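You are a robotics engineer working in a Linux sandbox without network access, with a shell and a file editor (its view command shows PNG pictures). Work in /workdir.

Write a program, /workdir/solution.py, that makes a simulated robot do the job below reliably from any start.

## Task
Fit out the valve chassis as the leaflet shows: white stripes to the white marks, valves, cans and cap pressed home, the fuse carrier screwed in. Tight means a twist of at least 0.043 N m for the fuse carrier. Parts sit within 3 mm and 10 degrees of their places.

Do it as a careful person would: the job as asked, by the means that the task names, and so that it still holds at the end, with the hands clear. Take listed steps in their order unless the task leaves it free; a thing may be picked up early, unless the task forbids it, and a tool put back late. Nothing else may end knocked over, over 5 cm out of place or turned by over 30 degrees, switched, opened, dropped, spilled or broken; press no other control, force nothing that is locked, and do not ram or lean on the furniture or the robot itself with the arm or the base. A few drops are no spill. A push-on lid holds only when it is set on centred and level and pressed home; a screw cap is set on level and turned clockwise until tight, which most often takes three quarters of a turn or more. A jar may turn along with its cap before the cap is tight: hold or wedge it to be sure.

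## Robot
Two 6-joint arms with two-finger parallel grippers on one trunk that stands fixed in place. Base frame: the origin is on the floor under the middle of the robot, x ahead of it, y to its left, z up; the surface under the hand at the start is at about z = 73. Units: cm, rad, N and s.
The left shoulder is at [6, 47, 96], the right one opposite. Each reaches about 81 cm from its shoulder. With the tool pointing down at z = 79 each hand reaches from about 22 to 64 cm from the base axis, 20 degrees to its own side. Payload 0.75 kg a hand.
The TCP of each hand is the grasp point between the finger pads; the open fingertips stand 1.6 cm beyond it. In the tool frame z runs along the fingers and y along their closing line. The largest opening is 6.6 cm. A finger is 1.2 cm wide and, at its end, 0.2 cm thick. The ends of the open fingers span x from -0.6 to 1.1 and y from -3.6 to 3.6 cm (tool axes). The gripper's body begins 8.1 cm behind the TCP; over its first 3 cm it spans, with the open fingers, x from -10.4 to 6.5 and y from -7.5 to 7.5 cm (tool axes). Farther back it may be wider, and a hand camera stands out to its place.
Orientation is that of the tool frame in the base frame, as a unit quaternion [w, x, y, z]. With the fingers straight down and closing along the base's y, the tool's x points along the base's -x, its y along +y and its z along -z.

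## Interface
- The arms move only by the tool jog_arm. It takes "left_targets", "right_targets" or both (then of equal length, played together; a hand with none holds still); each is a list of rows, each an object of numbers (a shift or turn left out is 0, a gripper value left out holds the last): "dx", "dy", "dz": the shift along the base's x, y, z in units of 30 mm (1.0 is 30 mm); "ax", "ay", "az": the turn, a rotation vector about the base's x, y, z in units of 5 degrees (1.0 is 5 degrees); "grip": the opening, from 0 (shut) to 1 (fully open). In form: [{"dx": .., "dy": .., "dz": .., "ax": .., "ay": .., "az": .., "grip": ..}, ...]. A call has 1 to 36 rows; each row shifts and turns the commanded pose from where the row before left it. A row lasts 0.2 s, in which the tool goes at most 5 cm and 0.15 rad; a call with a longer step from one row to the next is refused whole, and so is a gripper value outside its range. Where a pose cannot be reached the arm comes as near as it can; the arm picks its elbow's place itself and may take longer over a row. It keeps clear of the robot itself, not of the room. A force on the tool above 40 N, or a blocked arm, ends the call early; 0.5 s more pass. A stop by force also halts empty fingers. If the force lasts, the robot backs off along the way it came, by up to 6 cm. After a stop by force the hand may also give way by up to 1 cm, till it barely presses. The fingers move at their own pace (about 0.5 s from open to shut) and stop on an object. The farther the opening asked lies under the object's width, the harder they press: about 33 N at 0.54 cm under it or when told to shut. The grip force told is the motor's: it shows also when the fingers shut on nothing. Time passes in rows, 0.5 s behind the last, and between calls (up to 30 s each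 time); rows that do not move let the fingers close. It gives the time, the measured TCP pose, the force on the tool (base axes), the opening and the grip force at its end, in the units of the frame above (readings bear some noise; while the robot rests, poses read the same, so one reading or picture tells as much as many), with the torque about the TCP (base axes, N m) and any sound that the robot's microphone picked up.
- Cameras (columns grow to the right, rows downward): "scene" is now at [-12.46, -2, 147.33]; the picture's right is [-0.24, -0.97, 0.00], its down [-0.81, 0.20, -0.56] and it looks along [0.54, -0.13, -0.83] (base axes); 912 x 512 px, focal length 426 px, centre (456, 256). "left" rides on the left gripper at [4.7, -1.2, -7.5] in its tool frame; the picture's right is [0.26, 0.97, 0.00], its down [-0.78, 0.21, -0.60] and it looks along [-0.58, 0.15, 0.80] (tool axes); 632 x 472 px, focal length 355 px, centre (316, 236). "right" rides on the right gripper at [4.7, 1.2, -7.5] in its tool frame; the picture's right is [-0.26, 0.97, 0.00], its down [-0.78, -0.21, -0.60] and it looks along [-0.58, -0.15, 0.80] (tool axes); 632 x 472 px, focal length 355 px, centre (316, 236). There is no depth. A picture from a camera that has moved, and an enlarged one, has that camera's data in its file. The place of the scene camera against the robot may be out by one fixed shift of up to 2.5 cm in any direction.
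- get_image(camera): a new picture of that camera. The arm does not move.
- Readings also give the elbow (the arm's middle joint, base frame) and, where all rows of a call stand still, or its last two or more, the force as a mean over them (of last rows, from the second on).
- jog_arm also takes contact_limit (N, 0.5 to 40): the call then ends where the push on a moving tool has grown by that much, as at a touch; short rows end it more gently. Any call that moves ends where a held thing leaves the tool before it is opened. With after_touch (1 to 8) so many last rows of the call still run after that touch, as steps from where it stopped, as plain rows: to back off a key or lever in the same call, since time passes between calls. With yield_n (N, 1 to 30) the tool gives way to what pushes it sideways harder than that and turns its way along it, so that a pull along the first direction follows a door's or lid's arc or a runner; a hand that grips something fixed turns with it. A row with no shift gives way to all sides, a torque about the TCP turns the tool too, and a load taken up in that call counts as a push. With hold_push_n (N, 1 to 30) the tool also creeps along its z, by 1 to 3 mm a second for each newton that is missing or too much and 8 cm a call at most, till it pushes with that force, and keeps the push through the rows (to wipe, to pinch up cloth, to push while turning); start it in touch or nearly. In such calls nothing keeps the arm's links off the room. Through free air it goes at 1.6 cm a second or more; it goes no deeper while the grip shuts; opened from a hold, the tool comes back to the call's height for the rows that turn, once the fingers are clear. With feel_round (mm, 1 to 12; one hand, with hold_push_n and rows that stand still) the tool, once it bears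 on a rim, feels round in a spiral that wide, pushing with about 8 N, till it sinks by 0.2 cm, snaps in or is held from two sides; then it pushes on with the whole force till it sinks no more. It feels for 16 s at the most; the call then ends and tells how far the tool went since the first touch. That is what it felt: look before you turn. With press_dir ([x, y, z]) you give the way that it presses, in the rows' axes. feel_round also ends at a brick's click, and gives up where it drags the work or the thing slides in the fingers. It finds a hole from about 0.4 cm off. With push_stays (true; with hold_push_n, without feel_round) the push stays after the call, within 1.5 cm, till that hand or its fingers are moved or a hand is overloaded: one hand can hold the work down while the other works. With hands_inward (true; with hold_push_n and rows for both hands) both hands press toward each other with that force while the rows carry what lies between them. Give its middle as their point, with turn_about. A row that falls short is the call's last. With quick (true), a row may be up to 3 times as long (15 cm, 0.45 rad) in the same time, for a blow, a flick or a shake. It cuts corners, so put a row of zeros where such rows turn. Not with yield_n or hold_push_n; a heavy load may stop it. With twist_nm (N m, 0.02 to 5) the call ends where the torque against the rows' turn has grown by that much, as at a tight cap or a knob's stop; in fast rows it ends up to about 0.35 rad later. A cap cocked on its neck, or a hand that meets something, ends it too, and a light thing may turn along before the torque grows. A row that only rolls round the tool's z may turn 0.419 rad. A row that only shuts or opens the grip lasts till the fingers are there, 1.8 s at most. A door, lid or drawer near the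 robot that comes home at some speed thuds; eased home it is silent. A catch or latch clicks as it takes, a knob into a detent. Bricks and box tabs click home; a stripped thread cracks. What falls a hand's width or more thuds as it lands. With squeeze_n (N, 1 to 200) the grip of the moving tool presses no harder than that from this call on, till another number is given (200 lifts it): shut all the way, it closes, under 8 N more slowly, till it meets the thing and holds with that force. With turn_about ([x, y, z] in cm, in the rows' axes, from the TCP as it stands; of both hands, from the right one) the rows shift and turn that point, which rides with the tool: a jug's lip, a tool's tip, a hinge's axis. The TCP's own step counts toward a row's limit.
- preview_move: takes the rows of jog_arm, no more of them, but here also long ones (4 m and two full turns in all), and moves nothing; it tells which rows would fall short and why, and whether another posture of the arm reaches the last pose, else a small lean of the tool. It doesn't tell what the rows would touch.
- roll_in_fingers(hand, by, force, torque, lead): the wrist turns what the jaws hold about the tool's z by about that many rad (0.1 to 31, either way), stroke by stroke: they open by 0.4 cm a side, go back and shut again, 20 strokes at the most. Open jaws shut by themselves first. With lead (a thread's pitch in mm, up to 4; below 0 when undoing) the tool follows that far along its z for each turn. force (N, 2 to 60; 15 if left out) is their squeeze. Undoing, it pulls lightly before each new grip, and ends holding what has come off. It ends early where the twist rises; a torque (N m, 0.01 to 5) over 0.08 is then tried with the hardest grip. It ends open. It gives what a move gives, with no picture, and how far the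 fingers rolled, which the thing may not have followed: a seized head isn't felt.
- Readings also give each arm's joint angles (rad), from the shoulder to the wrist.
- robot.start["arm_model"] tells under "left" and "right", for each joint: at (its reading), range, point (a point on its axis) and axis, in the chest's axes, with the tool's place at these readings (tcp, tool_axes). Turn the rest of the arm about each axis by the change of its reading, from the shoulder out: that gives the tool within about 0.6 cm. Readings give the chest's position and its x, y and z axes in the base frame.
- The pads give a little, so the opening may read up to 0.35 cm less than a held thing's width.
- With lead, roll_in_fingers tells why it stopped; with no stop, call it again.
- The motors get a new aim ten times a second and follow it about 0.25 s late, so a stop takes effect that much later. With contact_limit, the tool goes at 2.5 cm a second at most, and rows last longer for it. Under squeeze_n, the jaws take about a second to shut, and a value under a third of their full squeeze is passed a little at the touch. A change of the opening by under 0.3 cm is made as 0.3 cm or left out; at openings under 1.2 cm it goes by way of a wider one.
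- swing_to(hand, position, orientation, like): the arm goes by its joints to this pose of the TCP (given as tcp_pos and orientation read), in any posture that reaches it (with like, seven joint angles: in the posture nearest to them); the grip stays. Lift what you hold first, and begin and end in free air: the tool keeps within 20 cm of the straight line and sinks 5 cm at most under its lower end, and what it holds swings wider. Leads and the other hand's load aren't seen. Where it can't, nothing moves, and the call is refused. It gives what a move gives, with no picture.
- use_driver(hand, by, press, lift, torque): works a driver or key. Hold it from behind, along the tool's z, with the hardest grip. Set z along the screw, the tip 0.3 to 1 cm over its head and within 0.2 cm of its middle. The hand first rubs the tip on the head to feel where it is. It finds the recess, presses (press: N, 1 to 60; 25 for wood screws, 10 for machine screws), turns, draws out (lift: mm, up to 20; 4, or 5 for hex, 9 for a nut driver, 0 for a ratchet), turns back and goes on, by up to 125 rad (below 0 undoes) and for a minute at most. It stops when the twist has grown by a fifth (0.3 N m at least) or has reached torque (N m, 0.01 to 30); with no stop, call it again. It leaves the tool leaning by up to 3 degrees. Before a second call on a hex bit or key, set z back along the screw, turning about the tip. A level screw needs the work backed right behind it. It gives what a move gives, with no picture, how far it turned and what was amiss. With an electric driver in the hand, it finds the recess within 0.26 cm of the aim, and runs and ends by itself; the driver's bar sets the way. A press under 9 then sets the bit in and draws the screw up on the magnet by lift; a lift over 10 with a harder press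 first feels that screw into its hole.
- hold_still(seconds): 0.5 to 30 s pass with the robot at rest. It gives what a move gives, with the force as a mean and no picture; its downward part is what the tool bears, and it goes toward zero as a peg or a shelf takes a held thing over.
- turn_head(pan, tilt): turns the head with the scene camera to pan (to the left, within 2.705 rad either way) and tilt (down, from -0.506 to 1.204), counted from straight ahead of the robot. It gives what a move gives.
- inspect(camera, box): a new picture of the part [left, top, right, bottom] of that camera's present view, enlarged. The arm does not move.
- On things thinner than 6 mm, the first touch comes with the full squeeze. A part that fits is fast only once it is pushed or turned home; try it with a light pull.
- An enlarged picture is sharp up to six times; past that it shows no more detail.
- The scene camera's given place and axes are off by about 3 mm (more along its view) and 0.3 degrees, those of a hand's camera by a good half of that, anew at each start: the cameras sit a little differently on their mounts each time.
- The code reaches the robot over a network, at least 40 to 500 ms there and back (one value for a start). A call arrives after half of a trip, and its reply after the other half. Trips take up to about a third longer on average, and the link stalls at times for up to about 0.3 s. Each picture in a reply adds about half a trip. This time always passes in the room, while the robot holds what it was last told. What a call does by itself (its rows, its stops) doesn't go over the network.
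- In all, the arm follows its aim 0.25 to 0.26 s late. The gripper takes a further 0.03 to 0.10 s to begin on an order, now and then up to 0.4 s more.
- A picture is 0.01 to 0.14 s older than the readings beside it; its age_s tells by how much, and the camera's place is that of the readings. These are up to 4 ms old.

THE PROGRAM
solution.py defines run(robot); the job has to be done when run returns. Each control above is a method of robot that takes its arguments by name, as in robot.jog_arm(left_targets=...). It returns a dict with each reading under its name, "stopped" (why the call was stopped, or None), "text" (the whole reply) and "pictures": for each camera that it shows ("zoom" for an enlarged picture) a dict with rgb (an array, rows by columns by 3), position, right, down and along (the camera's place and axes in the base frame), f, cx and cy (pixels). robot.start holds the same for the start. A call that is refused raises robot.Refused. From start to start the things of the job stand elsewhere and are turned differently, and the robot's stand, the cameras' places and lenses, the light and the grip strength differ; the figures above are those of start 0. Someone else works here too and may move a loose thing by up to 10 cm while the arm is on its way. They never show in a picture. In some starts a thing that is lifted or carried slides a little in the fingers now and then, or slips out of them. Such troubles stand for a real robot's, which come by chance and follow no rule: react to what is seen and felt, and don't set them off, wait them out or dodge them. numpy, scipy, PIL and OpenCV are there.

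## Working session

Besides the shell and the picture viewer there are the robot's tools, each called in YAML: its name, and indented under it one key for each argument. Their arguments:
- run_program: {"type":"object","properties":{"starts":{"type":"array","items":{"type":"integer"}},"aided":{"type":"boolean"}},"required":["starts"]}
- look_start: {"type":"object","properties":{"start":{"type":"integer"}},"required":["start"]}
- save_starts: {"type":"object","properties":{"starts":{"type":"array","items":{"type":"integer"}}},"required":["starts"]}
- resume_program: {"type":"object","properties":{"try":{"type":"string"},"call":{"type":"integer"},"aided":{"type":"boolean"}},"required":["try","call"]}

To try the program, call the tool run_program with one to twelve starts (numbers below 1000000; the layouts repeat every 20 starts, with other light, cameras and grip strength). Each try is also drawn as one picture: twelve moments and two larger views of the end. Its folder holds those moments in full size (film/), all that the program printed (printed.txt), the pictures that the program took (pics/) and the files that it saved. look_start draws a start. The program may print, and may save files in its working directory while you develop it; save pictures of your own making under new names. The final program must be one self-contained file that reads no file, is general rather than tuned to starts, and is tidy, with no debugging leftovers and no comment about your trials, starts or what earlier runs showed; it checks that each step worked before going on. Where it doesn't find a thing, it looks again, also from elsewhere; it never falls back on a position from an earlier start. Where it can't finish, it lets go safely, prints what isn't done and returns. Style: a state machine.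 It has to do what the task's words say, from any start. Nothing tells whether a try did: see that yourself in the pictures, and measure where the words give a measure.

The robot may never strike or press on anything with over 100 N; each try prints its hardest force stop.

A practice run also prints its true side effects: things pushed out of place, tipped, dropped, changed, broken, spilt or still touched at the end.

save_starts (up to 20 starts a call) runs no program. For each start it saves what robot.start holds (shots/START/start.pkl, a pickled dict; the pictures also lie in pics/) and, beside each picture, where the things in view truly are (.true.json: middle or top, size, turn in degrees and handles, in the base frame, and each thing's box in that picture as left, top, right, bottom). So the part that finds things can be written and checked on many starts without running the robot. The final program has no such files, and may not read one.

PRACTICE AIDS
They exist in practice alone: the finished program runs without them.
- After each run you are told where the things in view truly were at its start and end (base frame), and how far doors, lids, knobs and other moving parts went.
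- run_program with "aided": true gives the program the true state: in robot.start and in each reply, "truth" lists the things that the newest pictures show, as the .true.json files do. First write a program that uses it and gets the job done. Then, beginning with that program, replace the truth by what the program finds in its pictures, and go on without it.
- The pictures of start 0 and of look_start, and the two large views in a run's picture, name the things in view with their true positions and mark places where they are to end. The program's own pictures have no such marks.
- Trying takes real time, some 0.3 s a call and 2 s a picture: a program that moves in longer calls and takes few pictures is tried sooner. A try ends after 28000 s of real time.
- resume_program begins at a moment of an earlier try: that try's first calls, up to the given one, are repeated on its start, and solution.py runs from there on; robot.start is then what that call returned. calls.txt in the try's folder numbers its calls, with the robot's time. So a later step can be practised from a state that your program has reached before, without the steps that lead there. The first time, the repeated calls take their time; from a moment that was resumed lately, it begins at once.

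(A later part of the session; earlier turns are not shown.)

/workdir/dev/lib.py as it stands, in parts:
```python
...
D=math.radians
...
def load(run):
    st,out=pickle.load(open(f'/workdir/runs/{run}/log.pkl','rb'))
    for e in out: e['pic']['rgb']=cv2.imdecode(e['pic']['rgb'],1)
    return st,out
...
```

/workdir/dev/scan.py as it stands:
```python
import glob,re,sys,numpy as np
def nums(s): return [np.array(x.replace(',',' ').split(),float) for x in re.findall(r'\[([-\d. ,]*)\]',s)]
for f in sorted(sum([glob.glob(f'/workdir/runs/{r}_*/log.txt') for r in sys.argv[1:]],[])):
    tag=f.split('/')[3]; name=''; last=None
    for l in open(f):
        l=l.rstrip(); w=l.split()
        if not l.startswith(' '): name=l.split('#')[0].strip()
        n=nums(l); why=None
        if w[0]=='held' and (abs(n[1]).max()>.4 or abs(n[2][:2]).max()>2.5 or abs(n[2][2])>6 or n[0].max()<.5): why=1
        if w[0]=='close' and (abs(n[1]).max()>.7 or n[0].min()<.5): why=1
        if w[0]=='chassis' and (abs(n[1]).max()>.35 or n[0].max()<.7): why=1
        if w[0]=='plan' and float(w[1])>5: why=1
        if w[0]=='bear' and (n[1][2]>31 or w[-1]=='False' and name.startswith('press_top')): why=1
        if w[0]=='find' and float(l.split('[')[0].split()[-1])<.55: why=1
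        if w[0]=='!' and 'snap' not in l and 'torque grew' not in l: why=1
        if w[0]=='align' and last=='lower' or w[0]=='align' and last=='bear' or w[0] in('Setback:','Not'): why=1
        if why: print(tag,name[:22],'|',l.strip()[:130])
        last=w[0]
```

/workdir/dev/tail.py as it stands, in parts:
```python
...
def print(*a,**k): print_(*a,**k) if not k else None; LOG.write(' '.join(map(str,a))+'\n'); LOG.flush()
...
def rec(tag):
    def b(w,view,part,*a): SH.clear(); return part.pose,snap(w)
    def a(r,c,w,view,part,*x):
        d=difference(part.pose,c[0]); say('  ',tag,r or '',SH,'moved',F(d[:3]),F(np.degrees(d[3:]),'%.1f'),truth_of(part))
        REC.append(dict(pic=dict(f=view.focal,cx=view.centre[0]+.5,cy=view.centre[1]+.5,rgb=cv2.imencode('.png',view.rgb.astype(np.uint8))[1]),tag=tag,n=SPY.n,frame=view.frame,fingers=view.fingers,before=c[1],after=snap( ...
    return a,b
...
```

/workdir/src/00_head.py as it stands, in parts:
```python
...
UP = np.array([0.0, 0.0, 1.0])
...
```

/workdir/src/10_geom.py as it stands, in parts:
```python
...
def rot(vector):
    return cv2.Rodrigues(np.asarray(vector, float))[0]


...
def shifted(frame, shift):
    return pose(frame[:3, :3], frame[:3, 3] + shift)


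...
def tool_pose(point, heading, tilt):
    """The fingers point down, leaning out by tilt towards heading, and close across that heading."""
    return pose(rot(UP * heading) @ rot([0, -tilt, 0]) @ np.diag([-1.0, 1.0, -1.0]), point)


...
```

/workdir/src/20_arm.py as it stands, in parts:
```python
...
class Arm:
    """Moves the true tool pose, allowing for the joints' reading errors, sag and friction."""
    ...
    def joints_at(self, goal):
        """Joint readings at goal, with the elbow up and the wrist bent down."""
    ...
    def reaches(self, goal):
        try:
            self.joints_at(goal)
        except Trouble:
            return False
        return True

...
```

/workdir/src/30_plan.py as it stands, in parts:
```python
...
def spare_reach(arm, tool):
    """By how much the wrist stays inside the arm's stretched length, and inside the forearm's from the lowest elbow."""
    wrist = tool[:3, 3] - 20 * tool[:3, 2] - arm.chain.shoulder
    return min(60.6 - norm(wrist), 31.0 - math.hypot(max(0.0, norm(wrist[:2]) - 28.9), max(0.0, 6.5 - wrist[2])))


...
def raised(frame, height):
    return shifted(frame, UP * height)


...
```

run_program:
  starts: [102,105,106,109,110,113,117,118,100,104,111,119]

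```text
start 102: the program ran to its end; ended at 890 s after 527 calls; force stops 0; side effects: none; picture: runs/026_start102/film.png
truly, at the start (base frame, cm): fuse carrier middle [50.5, -23.6, 75.3], turned 89.0 degrees; black valve middle [57.2, 15.6, 79.2], turned -110.0 degrees; green valve middle [54.5, 21.9, 78.4], turned -50.0 degrees; plug-in capacitor middle [57.0, -23.7, 78.3], turned -56.0 degrees; white top cap middle [53.2, 29.3, 73.8], turned 117.0 degrees; red valve middle [44.2, 16.7, 77.6], turned -70.0 degrees; red valve middle [47.9, 22.4, 77.6], turned -135.0 degrees; red valve middle [50.7, 16.2, 77.6], turned -85.0 degrees; screening can middle [43.7, -29.5, 77.7], turned 89.0 degrees; screening can middle [50.4, -29.6, 77.7], turned 89.0 degrees; screening can middle [57.1, -29.7, 77.7], turned 89.0 degrees; brown valve middle [44.0, -23.5, 78.1], turned -121.0 degrees; small valve stand middle [50.4, -26.6, 74.2], turned -91.0 degrees; valve chassis middle [52.3, -3.0, 76.7], turned -90.0 degrees; valve stand middle [50.9, 19.1, 74.2], turned -95.0 degrees; leaflet middle [78.5, -5.1, 86.3], turned -77.0 degrees
truly, at the end (base frame, cm): fuse carrier middle [52.1, -9.6, 78.2], turned -2.0 degrees; black valve middle [56.5, 6.8, 81.8], turned -90.0 degrees; green valve middle [56.5, 0.6, 80.9], turned -91.0 degrees; plug-in capacitor middle [56.5, -5.6, 80.8], turned -90.0 degrees; white top cap middle [56.5, 6.8, 87.1], turned 99.0 degrees; red valve middle [48.3, -5.6, 80.1], turned -91.0 degrees; red valve middle [48.3, 0.6, 80.1], turned -90.0 degrees; red valve middle [48.3, 6.8, 80.1], turned -91.0 degrees; screening can middle [48.3, 6.8, 80.3], turned 114.0 degrees; screening can middle [48.3, 0.6, 80.3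], turned 142.0 degrees; screening can middle [48.3, -5.6, 80.3], turned 118.0 degrees; brown valve middle [48.3, -12.2, 80.6], turned -90.0 degrees; scrap tray middle [51.8, 49.0, 74.2], turned -90.0 degrees; new winding middle [47.8, 61.0, 74.7], turned 90.0 degrees; small valve stand middle [50.4, -26.6, 74.2], turned -91.0 degrees; valve stand middle [50.9, 19.1, 74.2], turned -95.0 degrees
The chassis is fitted out.

start 105: the program ran to its end; ended at 1117 s after 542 calls; force stops 0; side effects: none; picture: runs/026_start105/film.png
truly, at the start (base frame, cm): fuse carrier middle [47.7, -22.8, 75.3], turned 89.0 degrees; black valve middle [49.9, 18.1, 79.2], turned -101.0 degrees; green valve middle [46.3, 23.8, 78.4], turned -41.0 degrees; plug-in capacitor middle [54.2, -22.9, 78.3], turned -56.0 degrees; white top cap middle [47.7, 32.2, 73.8], turned 59.0 degrees; red valve middle [36.9, 17.2, 77.6], turned -61.0 degrees; red valve middle [39.7, 23.4, 77.6], turned -126.0 degrees; red valve middle [43.4, 17.6, 77.6], turned -76.0 degrees; screening can middle [41.0, -28.8, 77.7], turned 89.0 degrees; screening can middle [47.7, -28.8, 77.7], turned 89.0 degrees; screening can middle [54.4, -28.9, 77.7], turned 89.0 degrees; brown valve middle [41.2, -22.8, 78.1], turned -121.0 degrees; valve stand middle [43.2, 20.6, 74.2], turned -86.0 degrees; valve chassis middle [52.3, -3.0, 76.7], turned -90.0 degrees; small valve stand middle [47.7, -25.8, 74.2], turned -91.0 degrees; leaflet middle [73.3, -6.4, 86.3], turned -87.0 degrees
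truly, at the end (base frame, cm): fuse carrier middle [52.1, -9.6, 78.2], turned 47.0 degrees; black valve middle [56.5, 6.8, 81.8], turned -90.0 degrees; green valve middle [56.5, 0.6, 80.9], turned -91.0 degrees; plug-in capacitor middle [56.5, -5.6, 80.8], turned -90.0 degrees; white top cap middle [56.5, 6.8, 87.1], turned 40.0 degrees; red valve middle [48.3, -5.6, 80.1], turned -91.0 degrees; red valve middle [48.3, 0.6, 80.1], turned -90.0 degrees; red valve middle [48.3, 6.8, 80.1], turned -90.0 degrees; screening can middle [48.3, 6.8, 80.3], turned 103.0 degrees; screening can middle [48.3, 0.6, 80.3], turned 148.0 degrees; screening can middle [48.3, -5.6, 80.3], turned 117.0 degrees; brown valve middle [48.3, -12.2, 80.6], turned -90.0 degrees; scrap tray middle [51.8, 49.0, 74.2], turned -90.0 degrees; small valve stand middle [47.8, -25.8, 74.2], turned -91.0 degrees; new winding middle [47.8, 61.0, 74.7], turned 90.0 degrees; valve stand middle [43.2, 20.6, 74.2], turned -86.0 degrees
The chassis is fitted out.

start 106: the program ran to its end; ended at 1071 s after 589 calls; force stops 0; side effects: none; picture: runs/026_start106/film.png
truly, at the start (base frame, cm): fuse carrier middle [57.1, -23.7, 75.3], turned 105.0 degrees; black valve middle [50.5, 17.3, 79.2], turned -111.0 degrees; green valve middle [47.9, 23.6, 78.4], turned -51.0 degrees; plug-in capacitor middle [63.3, -22.0, 78.3], turned -40.0 degrees; white top cap middle [50.8, 32.8, 73.8], turned 90.0 degrees; red valve middle [37.6, 18.6, 77.6], turned -71.0 degrees; red valve middle [41.4, 24.2, 77.6], turned -136.0 degrees; red valve middle [44.0, 17.9, 77.6], turned -86.0 degrees; screening can middle [52.2, -31.3, 77.7], turned 105.0 degrees; screening can middle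 [58.7, -29.5, 77.7], turned 105.0 degrees; screening can middle [65.1, -27.7, 77.7], turned 105.0 degrees; brown valve middle [50.8, -25.4, 78.1], turned -105.0 degrees; small valve stand middle [57.9, -26.6, 74.2], turned -75.0 degrees; valve chassis middle [52.3, -3.0, 76.7], turned -90.0 degrees; valve stand middle [44.3, 20.9, 74.2], turned -96.0 degrees
truly, at the end (base frame, cm): fuse carrier middle [52.1, -9.6, 78.2], turned -76.0 degrees; black valve middle [56.5, 6.8, 81.8], turned -90.0 degrees; green valve middle [56.5, 0.6, 80.9], turned -91.0 degrees; plug-in capacitor middle [56.5, -5.6, 80.8], turned -90.0 degrees; white top cap middle [56.5, 6.8, 87.1], turned 69.0 degrees; red valve middle [48.3, -5.6, 80.1], turned -90.0 degrees; red valve middle [48.3, 0.6, 80.1], turned -91.0 degrees; red valve middle [48.3, 6.8, 80.1], turned -91.0 degrees; screening can middle [48.3, 6.8, 80.3], turned 122.0 degrees; screening can middle [48.3, 0.6, 80.3], turned 170.0 degrees; screening can middle [48.3, -5.6, 80.3], turned 133.0 degrees; brown valve middle [48.3, -12.2, 80.6], turned -90.0 degrees; scrap tray middle [51.8, 49.0, 74.2], turned -90.0 degrees; new winding middle [47.8, 61.0, 74.7], turned 90.0 degrees; valve stand middle [44.4, 20.9, 74.2], turned -96.0 degrees; small valve stand middle [57.8, -26.6, 74.2], turned -74.0 degrees
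The chassis is fitted out.

start 109: the program ran to its end; ended at 1013 s after 557 calls; force stops 0; side effects: none; picture: runs/026_start109/film.png
truly, at the start (base frame, cm): fuse carrier middle [57.1, -25.9, 75.3], turned 121.0 degrees; black valve middle [55.3, 16.4, 79.2], turned -114.0 degrees; green valve middle [53.1, 22.8, 78.4], turned -54.0 degrees; plug-in capacitor middle [62.7, -22.5, 78.3], turned -24.0 degrees; white top cap middle [42.6, 32.0, 73.8], turned 90.0 degrees; red valve middle [42.5, 18.4, 77.6], turned -74.0 degrees; red valve middle [46.6, 23.9, 77.6], turned -139.0 degrees; red valve middle [48.9, 17.4, 77.6], turned -89.0 degrees; screening can middle [54.5, -34.5, 77.7], turned 121.0 degrees; screening can middle [60.2, -31.0, 77.7], turned 121.0 degrees; screening can middle [65.9, -27.6, 77.7], turned 121.0 degrees; brown valve middle [51.5, -29.3, 78.1], turned -89.0 degrees; small valve stand middle [58.7, -28.5, 74.2], turned -59.0 degrees; valve chassis middle [52.3, -3.0, 76.7], turned -90.0 degrees; valve stand middle [49.4, 20.4, 74.2], turned -99.0 degrees
truly, at the end (base frame, cm): fuse carrier middle [52.1, -9.6, 78.2], turned 10.0 degrees; black valve middle [56.5, 6.8, 81.8], turned -90.0 degrees; green valve middle [56.5, 0.6, 80.9], turned -93.0 degrees; plug-in capacitor middle [56.5, -5.6, 80.8], turned -90.0 degrees; white top cap middle [56.5, 6.8, 87.1], turned 94.0 degrees; red valve middle [48.3, -5.6, 80.1], turned -91.0 degrees; red valve middle [48.3, 0.6, 80.1], turned -90.0 degrees; red valve middle [48.3, 6.8, 80.1], turned -89.0 degrees; screening can middle [48.3, 6.8, 80.3], turned 132.0 degrees; screening can middle [48.3, 0.6, 80.3], turned 177.0 degrees; screening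 can middle [48.3, -5.6, 80.3], turned 149.0 degrees; brown valve middle [48.3, -12.2, 80.6], turned -90.0 degrees; scrap tray middle [51.8, 49.0, 74.2], turned -90.0 degrees; new winding middle [47.8, 61.0, 74.7], turned 90.0 degrees; valve stand middle [49.5, 20.3, 74.2], turned -99.0 degrees; small valve stand middle [58.8, -28.4, 74.2], turned -59.0 degrees
The chassis is fitted out.

start 110: the program ran to its end; ended at 930 s after 519 calls; force stops 0; side effects: none; picture: runs/026_start110/film.png
truly, at the start (base frame, cm): fuse carrier middle [55.7, -25.0, 75.3], turned 83.0 degrees; black valve middle [64.2, 15.1, 79.2], turned -114.0 degrees; green valve middle [61.9, 21.5, 78.4], turned -54.0 degrees; plug-in capacitor middle [62.1, -25.8, 78.3], turned -62.0 degrees; white top cap middle [59.9, 31.2, 73.8], turned 71.0 degrees; red valve middle [51.3, 17.1, 77.6], turned -74.0 degrees; red valve middle [55.4, 22.5, 77.6], turned -139.0 degrees; red valve middle [57.8, 16.1, 77.6], turned -89.0 degrees; screening can middle [48.3, -30.2, 77.7], turned 83.0 degrees; screening can middle [55.0, -31.0, 77.7], turned 83.0 degrees; screening can middle [61.6, -31.7, 77.7], turned 83.0 degrees; brown valve middle [49.2, -24.3, 78.1], turned -127.0 degrees; small valve stand middle [55.3, -28.0, 74.2], turned -97.0 degrees; valve chassis middle [52.3, -3.0, 76.7], turned -90.0 degrees; valve stand middle [58.2, 19.0, 74.2], turned -99.0 degrees
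truly, at the end (base frame, cm): fuse carrier middle [52.1, -9.6, 78.2], turned 23.0 degrees; black valve middle [56.5, 6.8, 81.8], turned -90.0 degrees; green valve middle [56.5, 0.6, 80.9], turned -90.0 degrees; plug-in capacitor middle [56.5, -5.6, 80.8], turned -90.0 degrees; white top cap middle [56.5, 6.8, 87.1], turned 49.0 degrees; red valve middle [48.3, -5.6, 80.1], turned -91.0 degrees; red valve middle [48.3, 0.6, 80.1], turned -90.0 degrees; red valve middle [48.3, 6.8, 80.1], turned -90.0 degrees; screening can middle [48.3, 6.8, 80.3], turned 102.0 degrees; screening can middle [48.3, 0.6, 80.3], turned 139.0 degrees; screening can middle [48.3, -5.6, 80.3], turned 119.0 degrees; brown valve middle [48.3, -12.2, 80.6], turned -89.0 degrees; scrap tray middle [51.8, 49.0, 74.2], turned -90.0 degrees; new winding middle [47.8, 61.0, 74.7], turned 90.0 degrees; small valve stand middle [55.4, -28.0, 74.2], turned -97.0 degrees; burnt winding middle [57.8, 61.0, 74.7], turned 90.0 degrees
The chassis is fitted out.

start 113: the program ran to its end; ended at 1128 s after 551 calls; force stops 0; side effects: none; picture: runs/026_start113/film.png
truly, at the start (base frame, cm): fuse carrier middle [53.4, -26.4, 75.3], turned 77.0 degrees; black valve middle [52.0, 14.9, 79.2], turned -117.0 degrees; green valve middle [50.2, 21.5, 78.4], turned -57.0 degrees; plug-in capacitor middle [59.7, -27.8, 78.3], turned -68.0 degrees; red valve middle [39.3, 17.6, 77.6], turned -77.0 degrees; red valve middle [43.7, 22.8, 77.6], turned -142.0 degrees; red valve middle [45.7, 16.3, 77.6], turned -92.0 degrees; screening can middle [45.5, -30.7, 77.7], turned 77.0 degrees; screening can middle [52.0, -32.2, 77.7], turned 77.0 degrees; screening can middle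 [58.5, -33.7, 77.7], turned 77.0 degrees; brown valve middle [47.0, -24.9, 78.1], turned -133.0 degrees; valve chassis middle [52.3, -3.0, 76.7], turned -90.0 degrees; valve stand middle [46.3, 19.2, 74.2], turned -102.0 degrees; small valve stand middle [52.7, -29.3, 74.2], turned -103.0 degrees
truly, at the end (base frame, cm): fuse carrier middle [52.1, -9.6, 78.2], turned 41.0 degrees; black valve middle [56.5, 6.8, 81.8], turned -90.0 degrees; green valve middle [56.5, 0.6, 80.9], turned -90.0 degrees; plug-in capacitor middle [56.5, -5.6, 80.8], turned -90.0 degrees; white top cap middle [56.5, 6.8, 87.1], turned 40.0 degrees; red valve middle [48.3, -5.6, 80.1], turned -90.0 degrees; red valve middle [48.3, 0.6, 80.1], turned -90.0 degrees; red valve middle [48.3, 6.8, 80.1], turned -90.0 degrees; screening can middle [48.3, 6.8, 80.3], turned 97.0 degrees; screening can middle [48.3, 0.6, 80.3], turned 126.0 degrees; screening can middle [48.3, -5.6, 80.3], turned 107.0 degrees; brown valve middle [48.3, -12.2, 80.6], turned -89.0 degrees; scrap tray middle [51.8, 49.0, 74.2], turned -90.0 degrees; new winding middle [47.8, 61.0, 74.7], turned 90.0 degrees; small valve stand middle [52.7, -29.3, 74.2], turned -103.0 degrees; valve stand middle [46.4, 19.2, 74.2], turned -102.0 degrees
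The chassis is fitted out.

start 117: the program ran to its end; ended at 1017 s after 604 calls; force stops 0; side effects: none; picture: runs/026_start117/film.png
truly, at the start (base frame, cm): fuse carrier middle [59.8, -26.5, 75.3], turned 105.0 degrees; black valve middle [64.5, 18.1, 79.2], turned -102.0 degrees; green valve middle [60.9, 23.9, 78.4], turned -42.0 degrees; plug-in capacitor middle [66.1, -24.8, 78.3], turned -40.0 degrees; white top cap middle [39.9, 20.9, 73.8], turned 95.0 degrees; red valve middle [51.5, 17.3, 77.6], turned -62.0 degrees; red valve middle [54.3, 23.5, 77.6], turned -127.0 degrees; red valve middle [58.0, 17.7, 77.6], turned -77.0 degrees; screening can middle [54.9, -34.0, 77.7], turned 105.0 degrees; screening can middle [61.4, -32.3, 77.7], turned 105.0 degrees; screening can middle [67.9, -30.5, 77.7], turned 105.0 degrees; brown valve middle [53.6, -28.2, 78.1], turned -105.0 degrees; valve chassis middle [52.3, -3.0, 76.7], turned -90.0 degrees; valve stand middle [57.8, 20.7, 74.2], turned -87.0 degrees
truly, at the end (base frame, cm): fuse carrier middle [52.1, -9.6, 78.2], turned 31.0 degrees; black valve middle [56.5, 6.8, 81.8], turned -90.0 degrees; green valve middle [56.5, 0.6, 80.9], turned -90.0 degrees; plug-in capacitor middle [56.5, -5.6, 80.8], turned -90.0 degrees; white top cap middle [56.5, 6.8, 87.1], turned 94.0 degrees; red valve middle [48.3, -5.6, 80.1], turned -90.0 degrees; red valve middle [48.3, 0.6, 80.1], turned -90.0 degrees; red valve middle [48.3, 6.8, 80.1], turned -90.0 degrees; screening can middle [48.3, 6.8, 80.3], turned 140.0 degrees; screening can middle [48.3, 0.6, 80.3], turned 177.0 degrees; screening can middle [48.3, -5.6, 80.3], turned 134.0 degrees; brown valve middle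 [48.3, -12.2, 80.6], turned -90.0 degrees; scrap tray middle [51.8, 49.0, 74.2], turned -90.0 degrees; new winding middle [47.8, 61.0, 74.7], turned 90.0 degrees; small valve stand middle [60.7, -29.4, 74.2], turned -75.0 degrees; valve stand middle [57.8, 20.7, 74.2], turned -87.0 degrees
The chassis is fitted out.

start 118: the program ran to its end; ended at 959 s after 572 calls; force stops 0; side effects: none; picture: runs/026_start118/film.png
truly, at the start (base frame, cm): fuse carrier middle [59.6, -21.6, 75.3], turned 97.0 degrees; black valve middle [55.4, 17.7, 79.2], turned -98.0 degrees; green valve middle [51.5, 23.3, 78.4], turned -38.0 degrees; plug-in capacitor middle [66.0, -20.8, 78.3], turned -48.0 degrees; white top cap middle [54.5, 29.9, 73.8], turned 122.0 degrees; red valve middle [42.5, 16.2, 77.6], turned -58.0 degrees; red valve middle [45.0, 22.6, 77.6], turned -123.0 degrees; red valve middle [48.9, 17.0, 77.6], turned -73.0 degrees; screening can middle [53.7, -28.4, 77.7], turned 97.0 degrees; screening can middle [60.3, -27.5, 77.7], turned 97.0 degrees; screening can middle [67.0, -26.7, 77.7], turned 97.0 degrees; brown valve middle [53.1, -22.4, 78.1], turned -113.0 degrees; valve stand middle [48.6, 20.0, 74.2], turned -83.0 degrees; valve chassis middle [52.3, -3.0, 76.7], turned -90.0 degrees; small valve stand middle [60.0, -24.6, 74.2], turned -83.0 degrees
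truly, at the end (base frame, cm): fuse carrier middle [52.1, -9.6, 78.2], turned 20.0 degrees; black valve middle [56.5, 6.8, 81.8], turned -90.0 degrees; green valve middle [56.5, 0.6, 80.9], turned -91.0 degrees; plug-in capacitor middle [56.5, -5.6, 80.8], turned -90.0 degrees; white top cap middle [56.5, 6.8, 87.1], turned 103.0 degrees; red valve middle [48.3, -5.6, 80.1], turned -90.0 degrees; red valve middle [48.3, 0.6, 80.1], turned -90.0 degrees; red valve middle [48.3, 6.8, 80.1], turned -90.0 degrees; screening can middle [48.3, 6.8, 80.3], turned 138.0 degrees; screening can middle [48.3, 0.6, 80.3], turned 148.0 degrees; screening can middle [48.3, -5.6, 80.3], turned 120.0 degrees; brown valve middle [48.3, -12.2, 80.6], turned -89.0 degrees; scrap tray middle [51.8, 49.0, 74.2], turned -90.0 degrees; new winding middle [47.8, 61.0, 74.7], turned 90.0 degrees; valve stand middle [48.7, 19.9, 74.2], turned -83.0 degrees; small valve stand middle [60.1, -24.6, 74.2], turned -83.0 degrees
The chassis is fitted out.

start 100: the program ran to its end; ended at 853 s after 409 calls; force stops 0; side effects: none; picture: runs/026_start100/film.png
truly, at the start (base frame, cm): fuse carrier middle [57.3, -25.7, 75.3], turned 57.0 degrees; black valve middle [64.6, 18.2, 79.2], turned -103.0 degrees; green valve middle [61.2, 24.1, 78.4], turned -43.0 degrees; plug-in capacitor middle [62.7, -29.3, 78.3], turned -88.0 degrees; white top cap middle [61.3, 30.1, 73.8], turned 121.0 degrees; red valve middle [51.6, 17.7, 77.6], turned -63.0 degrees; red valve middle [54.6, 23.8, 77.6], turned -128.0 degrees; red valve middle [58.1, 18.0, 77.6], turned -78.0 degrees; screening can middle [48.4, -27.1, 77.7], turned 57.0 degrees; screening can middle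 [54.0, -30.8, 77.7], turned 57.0 degrees; screening can middle [59.6, -34.4, 77.7], turned 57.0 degrees; brown valve middle [51.8, -22.2, 78.1], turned -153.0 degrees; new winding middle [47.8, 61.0, 74.7], turned 90.0 degrees; transformer frame middle [50.8, 78.0, 78.3], turned -90.0 degrees; burnt winding middle [57.8, 61.0, 74.7], turned 90.0 degrees; scrap tray middle [51.8, 49.0, 74.2], turned -90.0 degrees
truly, at the end (base frame, cm): fuse carrier middle [52.1, -9.6, 78.2], turned 44.0 degrees; black valve middle [56.5, 6.8, 81.8], turned -90.0 degrees; green valve middle [56.5, 0.6, 80.9], turned -90.0 degrees; plug-in capacitor middle [56.5, -5.6, 80.8], turned -90.0 degrees; white top cap middle [56.5, 6.8, 87.1], turned 113.0 degrees; red valve middle [48.3, -5.6, 80.1], turned -90.0 degrees; red valve middle [48.3, 0.6, 80.1], turned -91.0 degrees; red valve middle [48.3, 6.8, 80.1], turned -91.0 degrees; screening can middle [48.7, -27.1, 77.7], turned 59.0 degrees; screening can middle [54.0, -30.8, 77.7], turned 57.0 degrees; screening can middle [59.6, -34.4, 77.7], turned 57.0 degrees; brown valve middle [51.8, -22.2, 78.1], turned -153.0 degrees; scrap tray middle [51.8, 49.0, 74.2], turned -90.0 degrees; new winding middle [47.8, 61.0, 74.7], turned 90.0 degrees; small valve stand middle [55.6, -28.2, 74.2], turned -123.0 degrees; burnt winding middle [57.8, 61.0, 74.7], turned 90.0 degrees
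Setback: the jaws missed the white cap.
Setback: a pose is out of the right arm's reach.
Setback: a pose is out of the right arm's reach.
Setback: a pose is out of the right arm's reach.
Setback: a pose is out of the right arm's reach.
Setback: a pose is out of the right arm's reach.
Not fitted: can, can, can, brown valve.

start 104: the program ran to its end; ended at 1042 s after 548 calls; force stops 0; side effects: none; picture: runs/026_start104/film.png
truly, at the start (base frame, cm): fuse carrier middle [44.0, -25.4, 75.3], turned 60.0 degrees; black valve middle [60.9, 15.2, 79.2], turned -111.0 degrees; green valve middle [58.3, 21.5, 78.4], turned -51.0 degrees; plug-in capacitor middle [49.6, -28.7, 78.3], turned -85.0 degrees; white top cap middle [41.1, 23.5, 73.8], turned 101.0 degrees; red valve middle [48.0, 16.5, 77.6], turned -71.0 degrees; red valve middle [51.8, 22.2, 77.6], turned -136.0 degrees; red valve middle [54.5, 15.9, 77.6], turned -86.0 degrees; screening can middle [35.2, -27.3, 77.7], turned 60.0 degrees; screening can middle [41.0, -30.6, 77.7], turned 60.0 degrees; screening can middle [46.8, -34.0, 77.7], turned 60.0 degrees; brown valve middle [38.4, -22.2, 78.1], turned -150.0 degrees; valve chassis middle [52.3, -3.0, 76.7], turned -90.0 degrees; valve stand middle [54.8, 18.9, 74.2], turned -96.0 degrees; small valve stand middle [42.5, -28.0, 74.2], turned -120.0 degrees
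truly, at the end (base frame, cm): fuse carrier middle [52.1, -9.6, 78.2], turned 34.0 degrees; black valve middle [56.5, 6.8, 81.8], turned -90.0 degrees; green valve middle [56.5, 0.6, 80.9], turned -90.0 degrees; plug-in capacitor middle [56.5, -5.6, 80.8], turned -90.0 degrees; white top cap middle [56.5, 6.8, 87.1], turned 97.0 degrees; red valve middle [48.3, -5.6, 80.1], turned -91.0 degrees; red valve middle [48.3, 0.6, 80.1], turned -91.0 degrees; red valve middle [48.3, 6.8, 80.1], turned -90.0 degrees; screening can middle [48.3, 6.8, 80.3], turned 108.0 degrees; screening can middle [48.3, 0.6, 80.3], turned 127.0 degrees; screening can middle [48.3, -5.6, 80.3], turned 92.0 degrees; brown valve middle [48.3, -12.2, 80.6], turned -89.0 degrees; small valve stand middle [42.5, -28.0, 74.2], turned -120.0 degrees; scrap tray middle [51.8, 49.0, 74.2], turned -90.0 degrees; new winding middle [47.8, 61.0, 74.7], turned 90.0 degrees; valve stand middle [54.7, 18.9, 74.2], turned -96.0 degrees
The chassis is fitted out.

start 111: the program ran to its end; ended at 938 s after 507 calls; force stops 0; side effects: none; picture: runs/026_start111/film.png
truly, at the start (base frame, cm): fuse carrier middle [51.6, -23.3, 75.3], turned 103.0 degrees; black valve middle [51.5, 18.6, 79.2], turned -102.0 degrees; green valve middle [48.0, 24.4, 78.4], turned -42.0 degrees; plug-in capacitor middle [57.9, -21.8, 78.3], turned -42.0 degrees; white top cap middle [50.3, 32.1, 73.8], turned 95.0 degrees; red valve middle [38.5, 18.0, 77.6], turned -62.0 degrees; red valve middle [41.4, 24.1, 77.6], turned -127.0 degrees; red valve middle [45.0, 18.3, 77.6], turned -77.0 degrees; screening can middle [46.4, -30.7, 77.7], turned 103.0 degrees; screening can middle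 [53.0, -29.2, 77.7], turned 103.0 degrees; screening can middle [59.5, -27.6, 77.7], turned 103.0 degrees; brown valve middle [45.2, -24.8, 78.1], turned -107.0 degrees; small valve stand middle [52.3, -26.2, 74.2], turned -77.0 degrees; valve stand middle [44.8, 21.3, 74.2], turned -87.0 degrees; valve chassis middle [52.3, -3.0, 76.7], turned -90.0 degrees; leaflet middle [76.5, -15.2, 86.3], turned -86.0 degrees
truly, at the end (base frame, cm): fuse carrier middle [52.1, -9.6, 78.2], turned 33.0 degrees; black valve middle [56.5, 6.8, 81.8], turned -90.0 degrees; green valve middle [56.5, 0.6, 80.9], turned -90.0 degrees; plug-in capacitor middle [56.5, -5.6, 80.8], turned -90.0 degrees; white top cap middle [56.5, 6.8, 87.1], turned 75.0 degrees; red valve middle [48.3, -5.6, 80.1], turned -91.0 degrees; red valve middle [48.3, 0.6, 80.1], turned -90.0 degrees; red valve middle [48.3, 6.8, 80.1], turned -90.0 degrees; screening can middle [48.3, 6.8, 80.3], turned 124.0 degrees; screening can middle [48.3, 0.6, 80.3], turned 165.0 degrees; screening can middle [48.3, -5.6, 80.3], turned 117.0 degrees; brown valve middle [48.3, -12.2, 80.6], turned -89.0 degrees; scrap tray middle [51.8, 49.0, 74.2], turned -90.0 degrees; new winding middle [47.8, 61.0, 74.7], turned 90.0 degrees; valve stand middle [44.9, 21.2, 74.2], turned -87.0 degrees; small valve stand middle [52.2, -26.3, 74.2], turned -77.0 degrees
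The chassis is fitted out.

start 119: the program ran to its end; ended at 1072 s after 542 calls; force stops 0; side effects: none; picture: runs/026_start119/film.png
truly, at the start (base frame, cm): fuse carrier middle [51.8, -26.2, 75.3], turned 70.0 degrees; black valve middle [68.3, 16.6, 79.2], turned -107.0 degrees; green valve middle [65.3, 22.7, 78.4], turned -47.0 degrees; plug-in capacitor middle [57.9, -28.4, 78.3], turned -75.0 degrees; white top cap middle [44.2, 33.3, 73.8], turned 117.0 degrees; red valve middle [55.3, 17.1, 77.6], turned -67.0 degrees; red valve middle [58.7, 23.0, 77.6], turned -132.0 degrees; red valve middle [61.8, 16.9, 77.6], turned -82.0 degrees; screening can middle [43.4, -29.5, 77.7], turned 70.0 degrees; screening can middle [49.7, -31.8, 77.7], turned 70.0 degrees; screening can middle [56.0, -34.1, 77.7], turned 70.0 degrees; brown valve middle [45.7, -23.9, 78.1], turned -140.0 degrees; new winding middle [47.8, 61.0, 74.7], turned 90.0 degrees; transformer frame middle [50.8, 78.0, 78.3], turned -90.0 degrees; burnt winding middle [57.8, 61.0, 74.7], turned 90.0 degrees; scrap tray middle [51.8, 49.0, 74.2], turned -90.0 degrees
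truly, at the end (base frame, cm): fuse carrier middle [52.1, -9.6, 78.2], turned 44.0 degrees; black valve middle [56.5, 6.8, 81.8], turned -89.0 degrees; green valve middle [56.5, 0.6, 80.9], turned -91.0 degrees; plug-in capacitor middle [56.5, -5.6, 80.8], turned -94.0 degrees; white top cap middle [56.5, 6.8, 87.1], turned 98.0 degrees; red valve middle [48.3, -5.6, 80.1], turned -91.0 degrees; red valve middle [48.3, 0.6, 80.1], turned -90.0 degrees; red valve middle [48.3, 6.8, 80.1], turned -90.0 degrees; screening can middle [48.3, 6.8, 80.3], turned 136.0 degrees; screening can middle [48.3, 0.6, 80.3], turned 122.0 degrees; screening can middle [48.3, -5.6, 80.3], turned 96.0 degrees; brown valve middle [48.3, -12.2, 80.6], turned -88.0 degrees; scrap tray middle [51.8, 49.0, 74.2], turned -90.0 degrees; small valve stand middle [50.9, -28.8, 74.2], turned -111.0 degrees; new winding middle [47.8, 61.0, 74.7], turned 90.0 degrees; valve stand middle [61.8, 19.9, 74.2], turned -92.0 degrees
The chassis is fitted out.
```

```bash
cd /workdir; python3 dev/scan.py 026; echo; grep -n "" runs/026_start100/log.txt | sed -n '/approach can/,$p' | cut -c1-170 | head -60
```

```text
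026_start100 Setback: the jaws miss | Setback: the jaws missed the white cap.
026_start100 Setback: a pose is out | Setback: a pose is out of the right arm's reach.
026_start100 Setback: a pose is out | Setback: a pose is out of the right arm's reach.
026_start100 Setback: a pose is out | Setback: a pose is out of the right arm's reach.
026_start100 align can | held  [0.92, 0.92] moved [0.14 0.31 -0.26] [2.6 -1.2 0.0]
026_start100 Setback: a pose is out | Setback: a pose is out of the right arm's reach.
026_start100 Setback: a pose is out | Setback: a pose is out of the right arm's reach.
026_start100 Not fitted: can, can,  | Not fitted: can, can, can, brown valve.
026_start102 survey | find white cap 0.53 [54.61 29.14 73.00] -0
026_start104 align brown valve | held  [0.35, 0.58] moved [-0.15 -0.25 -0.73] [-2.1 1.9 1.5]
026_start105 align can | align can #349 t=752 [48.69 6.85 92.10] F [2 3 0] op 3.24
026_start109 approach capacitor | plan 5.86 grip 6.6 h90 t25 h23 t25
026_start117 approach capacitor | plan 5.77 grip 6.6 h72 t25 h23 t25
026_start117 align capacitor | held  [0.82, 0.81] moved [-0.07 0.13 0.02] [-0.3 -0.0 -7.1]
026_start117 align can | align can #368 t=654 [48.59 6.17 92.50] F [-4 -4 -1] op 3.27
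026_start117 align can | align can #450 t=784 [48.38 -0.33 91.40] F [3 3 1] op 3.3
026_start118 approach capacitor | plan 5.21 grip 6.6 h66 t25 h23 t25

183:approach can #341 t=688 [33.90 -42.10 97.80] F [-1 -0 -0] op 3.75
184:   plan 0.91 grip 6.7 h15 t30 h68 t30
185:   close  [0.86, 0.98] moved [-0.15 -0.02 -0.26] [-0.1 -0.1 0.1] 
186:take can #343 t=693 [44.58 -28.49 87.77] F [0 -1 -1] op 4.83
187:   settle 3 [-0.00 -0.01 -0.11] [1 0 -1]
188:align can #352 t=715 [48.56 6.33 91.91] F [-3 -4 0] op 3.21
189:   held  [0.9, 0.9] moved [0.10 0.10 -0.19] [1.6 -0.8 0.0] 
190:   chassis  [0.86] [0.22 0.00 -0.02] 0.1 
191:insert can #353 t=715 [48.61 6.36 91.94] F [-3 -4 0] op 3.21
192:Setback: a pose is out of the right arm's reach.
193:recover can #353 t=715 [48.61 6.36 91.94] F [-3 -4 0] op 3.21
194:survey can #355 t=720 [48.70 6.19 94.00] F [1 1 -1] op 3.21
195:   find chassis 0.90 [52.49 -3.39 76.42] 0
196:   find leaflet 0.91 [72.17 -6.58 73.00] -4
197:   find left stand 0.96 [58.16 20.57 73.00] 2
198:   find right stand 0.90 [55.80 -28.56 73.00] -33
199:align can #359 t=737 [48.30 6.64 92.64] F [-4 -4 0] op 3.21
200:   held  [0.92, 0.92] moved [0.01 0.01 -0.00] [0.1 -0.1 0.0] 
201:   chassis  [0.81] [0.24 0.07 0.07] 0.2 
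202:insert can #360 t=737 [48.33 6.66 92.66] F [-4 -4 0] op 3.21
203:Setback: a pose is out of the right arm's reach.
204:recover can #360 t=737 [48.33 6.66 92.66] F [-4 -4 0] op 3.21
205:survey can #362 t=741 [48.33 6.58 94.32] F [3 3 1] op 3.21
206:   find chassis 0.92 [52.52 -3.26 76.42] 0
207:   find leaflet 0.83 [72.19 -6.49 73.00] -4
208:   find left stand 0.94 [58.23 20.72 73.00] 2
209:   find right stand 0.92 [55.81 -28.42 73.00] -33
210:align can #368 t=761 [48.77 6.79 92.50] F [-3 -2 0] op 3.21
211:   held  [0.92, 0.92] moved [-0.00 -0.00 0.00] [-0.0 0.0 0.0] 
212:   chassis  [0.8] [0.20 -0.05 0.03] 0.1 
213:insert can #369 t=761 [48.77 6.75 92.47] F [-3 -2 0] op 3.21
214:Setback: a pose is out of the right arm's reach.
215:recover can #369 t=761 [48.77 6.75 92.47] F [-3 -2 0] op 3.21
216:survey can #371 t=765 [48.88 6.74 94.63] F [1 2 0] op 3.21
217:   find chassis 0.91 [52.39 -3.49 76.42] 0
218:   find leaflet 0.96 [72.12 -6.64 73.00] -4
219:   find left stand 0.90 [58.03 20.46 73.00] 2
220:   find right stand 0.91 [55.72 -28.67 73.00] -33
221:align can #377 t=785 [48.39 6.33 92.12] F [1 0 -1] op 3.21
222:   held  [0.92, 0.92] moved [0.14 0.31 -0.26] [2.6 -1.2 0.0] 
223:   chassis  [0.79] [0.33 0.16 0.04] 0.2 
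224:insert can #378 t=785 [48.42 6.34 92.13] F [1 0 -1] op 3.21
225:Setback: a pose is out of the right arm's reach.
226:recover can #378 t=785 [48.42 6.34 92.13] F [1 0 -1] op 3.21
227:survey can #380 t=790 [48.35 6.18 93.52] F [5 4 0] op 3.21
228:   find chassis 0.90 [52.49 -3.39 76.42] 0
229:   find leaflet 0.88 [72.16 -6.61 73.00] -4
230:   find left stand 0.96 [58.17 20.57 73.00] 2
231:   find right stand 0.89 [55.81 -28.58 73.00] -33
232:align can #386 t=809 [48.68 6.64 91.66] F [1 2 -0] op 3.21
233:   held  [0.44, 0.87] moved [0.06 0.09 -0.40] [0.8 -0.3 0.0] 
234:   chassis  [0.81] [0.25 0.06 0.05] 0.2 
235:insert can #387 t=809 [48.71 6.66 91.68] F [1 2 -0] op 3.21
236:Setback: a pose is out of the right arm's reach.
237:give_up can #387 t=809 [48.71 6.66 91.68] F [1 2 -0] op 3.21
238:finish can #387 t=809 [48.71 6.66 91.68] F [1 2 -0] op 3.21
239:put_back can #389 t=814 [48.59 6.54 94.82] F [3 2 1] op 3.21
240:   settle 2 [0.04 -0.01 -0.08] [-1 -0 -1]
241:   lower 9 [0.01 0.06 0.39] [-2 -1 4]
242:   let_go [0.09 -0.03 -0.11] F was [-2 -1 4] 
```

```bash
cd /workdir; for f in runs/026_*/log.txt; do echo $f $(grep shows $f | tail -8 | awk '{print $NF}'); done; grep -n "" runs/026_start100/log.txt | sed -n '/approach white cap/,/withdraw white cap/p' | cut -c1-170
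```

```text
runs/026_start100/log.txt 0.24
runs/026_start102/log.txt 0.91 0.90 0.91 0.72 0.94 0.85 0.86 0.81
runs/026_start104/log.txt 0.84 0.96 0.87 0.54 0.94 0.91 0.86 0.83
runs/026_start105/log.txt 0.85 0.84 0.82 0.68 0.95 0.84 0.81 0.84
runs/026_start106/log.txt 0.87 0.94 0.90 0.79 0.96 0.84 0.80 0.79
runs/026_start109/log.txt 0.91 0.92 0.94 0.73 0.92 0.80 0.80 0.82
runs/026_start110/log.txt 0.91 0.94 0.94 0.52 0.94 0.84 0.78 0.77
runs/026_start111/log.txt 0.88 0.90 0.70 0.79 0.91 0.92 0.82 0.80
runs/026_start113/log.txt 0.90 0.88 0.91 0.55 0.93 0.91 0.74 0.79
runs/026_start117/log.txt 0.93 0.90 0.89 0.49 0.89 0.87 0.93 0.81
runs/026_start118/log.txt 0.90 0.93 0.88 0.48 0.93 0.77 0.73 0.82
runs/026_start119/log.txt 0.90 0.90 0.89 0.65 0.75 0.79 0.81 0.81
101:approach white cap #208 t=432 [56.26 6.12 89.89] F [-1 1 -1] op 4.05
102:   plan 0.25 grip 2.2 h-37 t20 h-39 t20
103:   close  [0.72, 0.72] moved [0.29 -0.00 0.05] [0.0 0.0 0.0] 
104:take white cap #210 t=437 [59.50 31.72 83.11] F [-2 0 0] op 3.13
105:   settle 3 [-0.07 0.05 -0.15] [-1 -0 -0]
106:Setback: the jaws missed the white cap.
107:recover white cap #217 t=451 [61.59 29.81 75.16] F [-2 1 0] op 0.0
108:survey white cap #220 t=457 [61.63 29.81 88.82] F [1 0 -1] op 2.59
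109:   find chassis 0.94 [52.48 -3.39 76.42] 0
110:   find leaflet 0.87 [72.16 -6.59 73.00] -4
111:   find left stand 0.90 [58.14 20.60 73.00] 2
112:   find right stand 0.92 [55.80 -28.56 73.00] -33
113:   shows white cap [56.64 6.43 86.24] 0.24
114:   find white cap 0.72 [57.65 35.30 73.00] -0
115:approach white cap #225 t=463 [33.87 42.06 97.96] F [0 -0 1] op 2.59
116:   plan 0.21 grip 2.2 h-13 t20 h-39 t20
117:   close  [0.68, 0.7] moved [0.30 0.11 0.05] [0.0 0.0 0.0] 
118:take white cap #227 t=473 [54.76 35.76 82.72] F [-1 0 -1] op 3.1
119:   settle 1 [-0.02 0.09 0.01] [-1 -0 -0]
120:align white cap #234 t=490 [56.35 6.31 90.98] F [-3 3 -1] op 1.65
121:   held  [0.85, 0.86] moved [0.01 0.16 0.14] [0.4 0.6 -0.0] 
122:   chassis  [0.82] [0.04 -0.01 0.02] -0.1 
123:insert white cap #235 t=490 [56.39 6.39 91.00] F [-3 3 -1] op 1.65
124:   settle 4 [0.14 0.01 -0.01] [-3 3 -1]
125:   lower 5 [-0.01 -0.04 0.11] [-3 3 4]
126:push_home white cap #245 t=507 [56.66 6.30 88.47] F [-3 3 4] op 1.65
127:    ! 246 jog_arm  heard: snap
128:   bear 1 [-0.01 0.01 -0.14] [2 -3 13] True
129:   let_go [-0.20 0.11 -0.41] F was [2 -0 4] 
130:withdraw white cap #249 t=513 [56.46 6.43 87.93] F [1 -0 1] op 2.65
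```

```bash
cd /workdir; tail -8 runs/026_start100/log.txt; cat dev/p1.py; cat > /tmp/r.py <<'E'
exec(open('/workdir/dev/rec.py').read())
class Rb: start=pickle.load(open('/workdir/shots/0/start.pkl','rb'))
arm=Arm(Rb,'right'); print(arm.chain.range.T, arm.chain.shoulder, arm.chain.points)
for h in (52,60,68):
  for t in (25,30,35,40):
    for g in (6.0,6.7,7.4):
      tool=tool_pose([48.3,6.8,76.42+g],D(h),D(t))
      print(h,t,g,'%.2f %.2f %.2f'%tuple(spare_reach(arm,raised(tool,x)) for x in (0,8.2,8.8)))
tool=tool_pose([48.3,6.8,91.3],D(68),D(30))
for k in range(14):
    t=shifted(tool,rot(UP*D(52))@[k*.15,0,0]); print('%.2f'%spare_reach(arm,t), arm.reaches(t) and arm.joints_at(t))
E
python3 /tmp/r.py
```

```text
   settle 2 [0.04 -0.01 -0.08] [-1 -0 -1]
   lower 9 [0.01 0.06 0.39] [-2 -1 4]
   let_go [0.09 -0.03 -0.11] F was [-2 -1 4] 
Not fitted: can, can, can, brown valve.
right 7 [0.63 -0.09 0.56 -2.44 -0.84 -1.92] [-0.03 -0.05 -0.12] [-3 -25 -16 -12 -5 7 2 -3 0 -2 1 15]
left 7 [-1.41 -0.16 -0.26 4.46 0.29 -2.66] [-0.12 0.06 0.03] [-2 -38 -15 -8 -2 3 5 -6 -5 -5 5 4]
cal [0.3 0.3 0.3 0.3 0.3 0.4 0.4 0.4 0.5 0.5 0.5 0.5 0.6 0.6]
END 4 left; chassis [52.76 -3.32 76.47] calls 409 t 852.5 cpu 61
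from lib import *
class R: Refused=KeyError
NAMES={'white top cap':'white cap','screening can':'can','plug-in capacitor':'capacitor'}
def world_of(n):
    r=R(); r.start=pickle.load(open(f'/workdir/shots/{n}/start.pkl','rb')); T={t['name']:t for t in json.load(open(f'/workdir/shots/{n}/pics/000_scene.true.json'))['things']}
    j=Job(r); w=j.world; w.chassis.pose=upright([52.3,-3,76.42]); w.leaflet.pose=pose(rot([0,.49,0]),[64,-7,73])
    LS={4:(50,20,-90),16:(55.4,18.4,-93),19:(59,19,-90)}
    for side,nm in (('left','valve stand'),('right','small valve stand')):
        x,y,a=(*T[nm]['centre'][:2],T[nm]['yaw']) if nm in T else LS[n]
        carry(w.group(w.stands[side]),upright([x,y,73],D(a+90)))
    for p,s in zip(w.parts,[25,-40,10,45,-15,-30,0,35,0,0,0,0]): p.pose=p.pose@upright([0,0,0],D(s)); p.spin_known=True
    w.parts[-1].pose=upright([*T['white top cap']['centre'][:2],73]); w.things=[w.chassis,w.leaflet,*w.stands.values(),*w.parts]
    return j
def deg(t): return 'h%4.0f'%(math.degrees(heading_of(t)))
if __name__=='__main__':
  for n in map(int,sys.argv[2:]):
    j=world_of(n); w=j.world; t0=time.time(); out=[]
    for name,at in STEPS:
        part=min([p for p in w.parts if p.name==name and p.support is not w.chassis],key=lambda p:p.place[0]); arm=j.arms[part.kind.side]; seat=w.chassis.pose@upright([*at,part.kind.seat]); oth=[t for t in w.things if t is not part]
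        try: g=plan_grasp(arm,part,seat,w.things)
        except Trouble as e: print(n,e); continue
        c1=Obstacles(oth,part.pose).clearance(gripper_points(part.kind.width+PICK_GAP),[g.pick]); c2=Obstacles(oth,seat).clearance(gripper_points(part.kind.width+RELEASE_GAP),[g.place])
        if g.cost>float(sys.argv[1]): print(n,'%-13s %.2f grip %.1f t%2.0f'%(name,g.cost,g.pick[2,3]-part.place[2],np.degrees(math.acos(-g.pick[2,2]))),deg(g.pick),deg(g.place),'clear %.2f %.2f reach %.1f %.1f'%(c1,c2,spare_reach(arm,g.pick),spare_reach(arm,g.place)))
        part.pose,part.support=seat,w.chassis
    print(n,'%.0fs'%(time.time()-t0))
[[-3.05 -1.82  0.03 -3.05 -1.83 -3.05]
 [ 3.05  1.22  3.11  3.05  2.2   3.05]] [  6.   -47.01  96.  ] [[  6.   -47.01  91.2 ]
 [  6.   -47.01  96.  ]
 [ 15.36 -40.79 124.45]
 [ 31.93 -29.76 122.55]
 [ 40.22 -24.25 121.6 ]
 [ 40.09 -24.31 111.12]]
52 25 6.0 -0.15 -0.73 -0.86
52 25 6.7 -0.12 -0.88 -1.02
52 25 7.4 -0.10 -1.04 -1.18
52 30 6.0 1.33 0.95 0.82
52 30 6.7 1.38 0.80 0.67
52 30 7.4 1.42 0.65 0.51
52 35 6.0 2.68 2.57 2.46
52 35 6.7 2.77 2.44 2.31
52 35 7.4 2.83 2.29 2.16
52 40 6.0 3.89 4.13 4.02
52 40 6.7 4.00 4.00 3.88
52 40 7.4 4.10 3.87 3.74
60 25 6.0 -0.25 -0.83 -0.96
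60 25 6.7 -0.22 -0.98 -1.11
60 25 7.4 -0.20 -1.13 -1.27
60 30 6.0 1.21 0.83 0.71
60 30 6.7 1.26 0.69 0.56
60 30 7.4 1.30 0.54 0.40
60 35 6.0 2.54 2.44 2.32
60 35 6.7 2.63 2.30 2.18
60 35 7.4 2.69 2.15 2.02
60 40 6.0 3.73 3.97 3.86
60 40 6.7 3.84 3.84 3.73
60 40 7.4 3.94 3.71 3.59
68 25 6.0 -0.53 -1.10 -1.23
68 25 6.7 -0.50 -1.25 -1.39
68 25 7.4 -0.48 -1.41 -1.55
68 30 6.0 0.87 0.49 0.37
68 30 6.7 0.92 0.35 0.22
68 30 7.4 0.96 0.20 0.07
68 35 6.0 2.15 2.04 1.92
68 35 6.7 2.23 1.90 1.78
68 35 7.4 2.29 1.76 1.63
68 40 6.0 3.28 3.52 3.41
68 40 6.7 3.39 3.39 3.27
68 40 7.4 3.48 3.25 3.13
0.36 [ 0.86  1.06  0.4   0.18  1.18 -0.36]
0.21 [ 0.86  1.09  0.35  0.17  1.21 -0.35]
0.06 [ 0.86  1.13  0.26  0.17  1.25 -0.34]
-0.08 False
-0.23 False
-0.38 False
-0.52 False
-0.67 False
-0.82 False
-0.96 False
-1.11 False
-1.26 False
-1.40 False
-1.55 False
```

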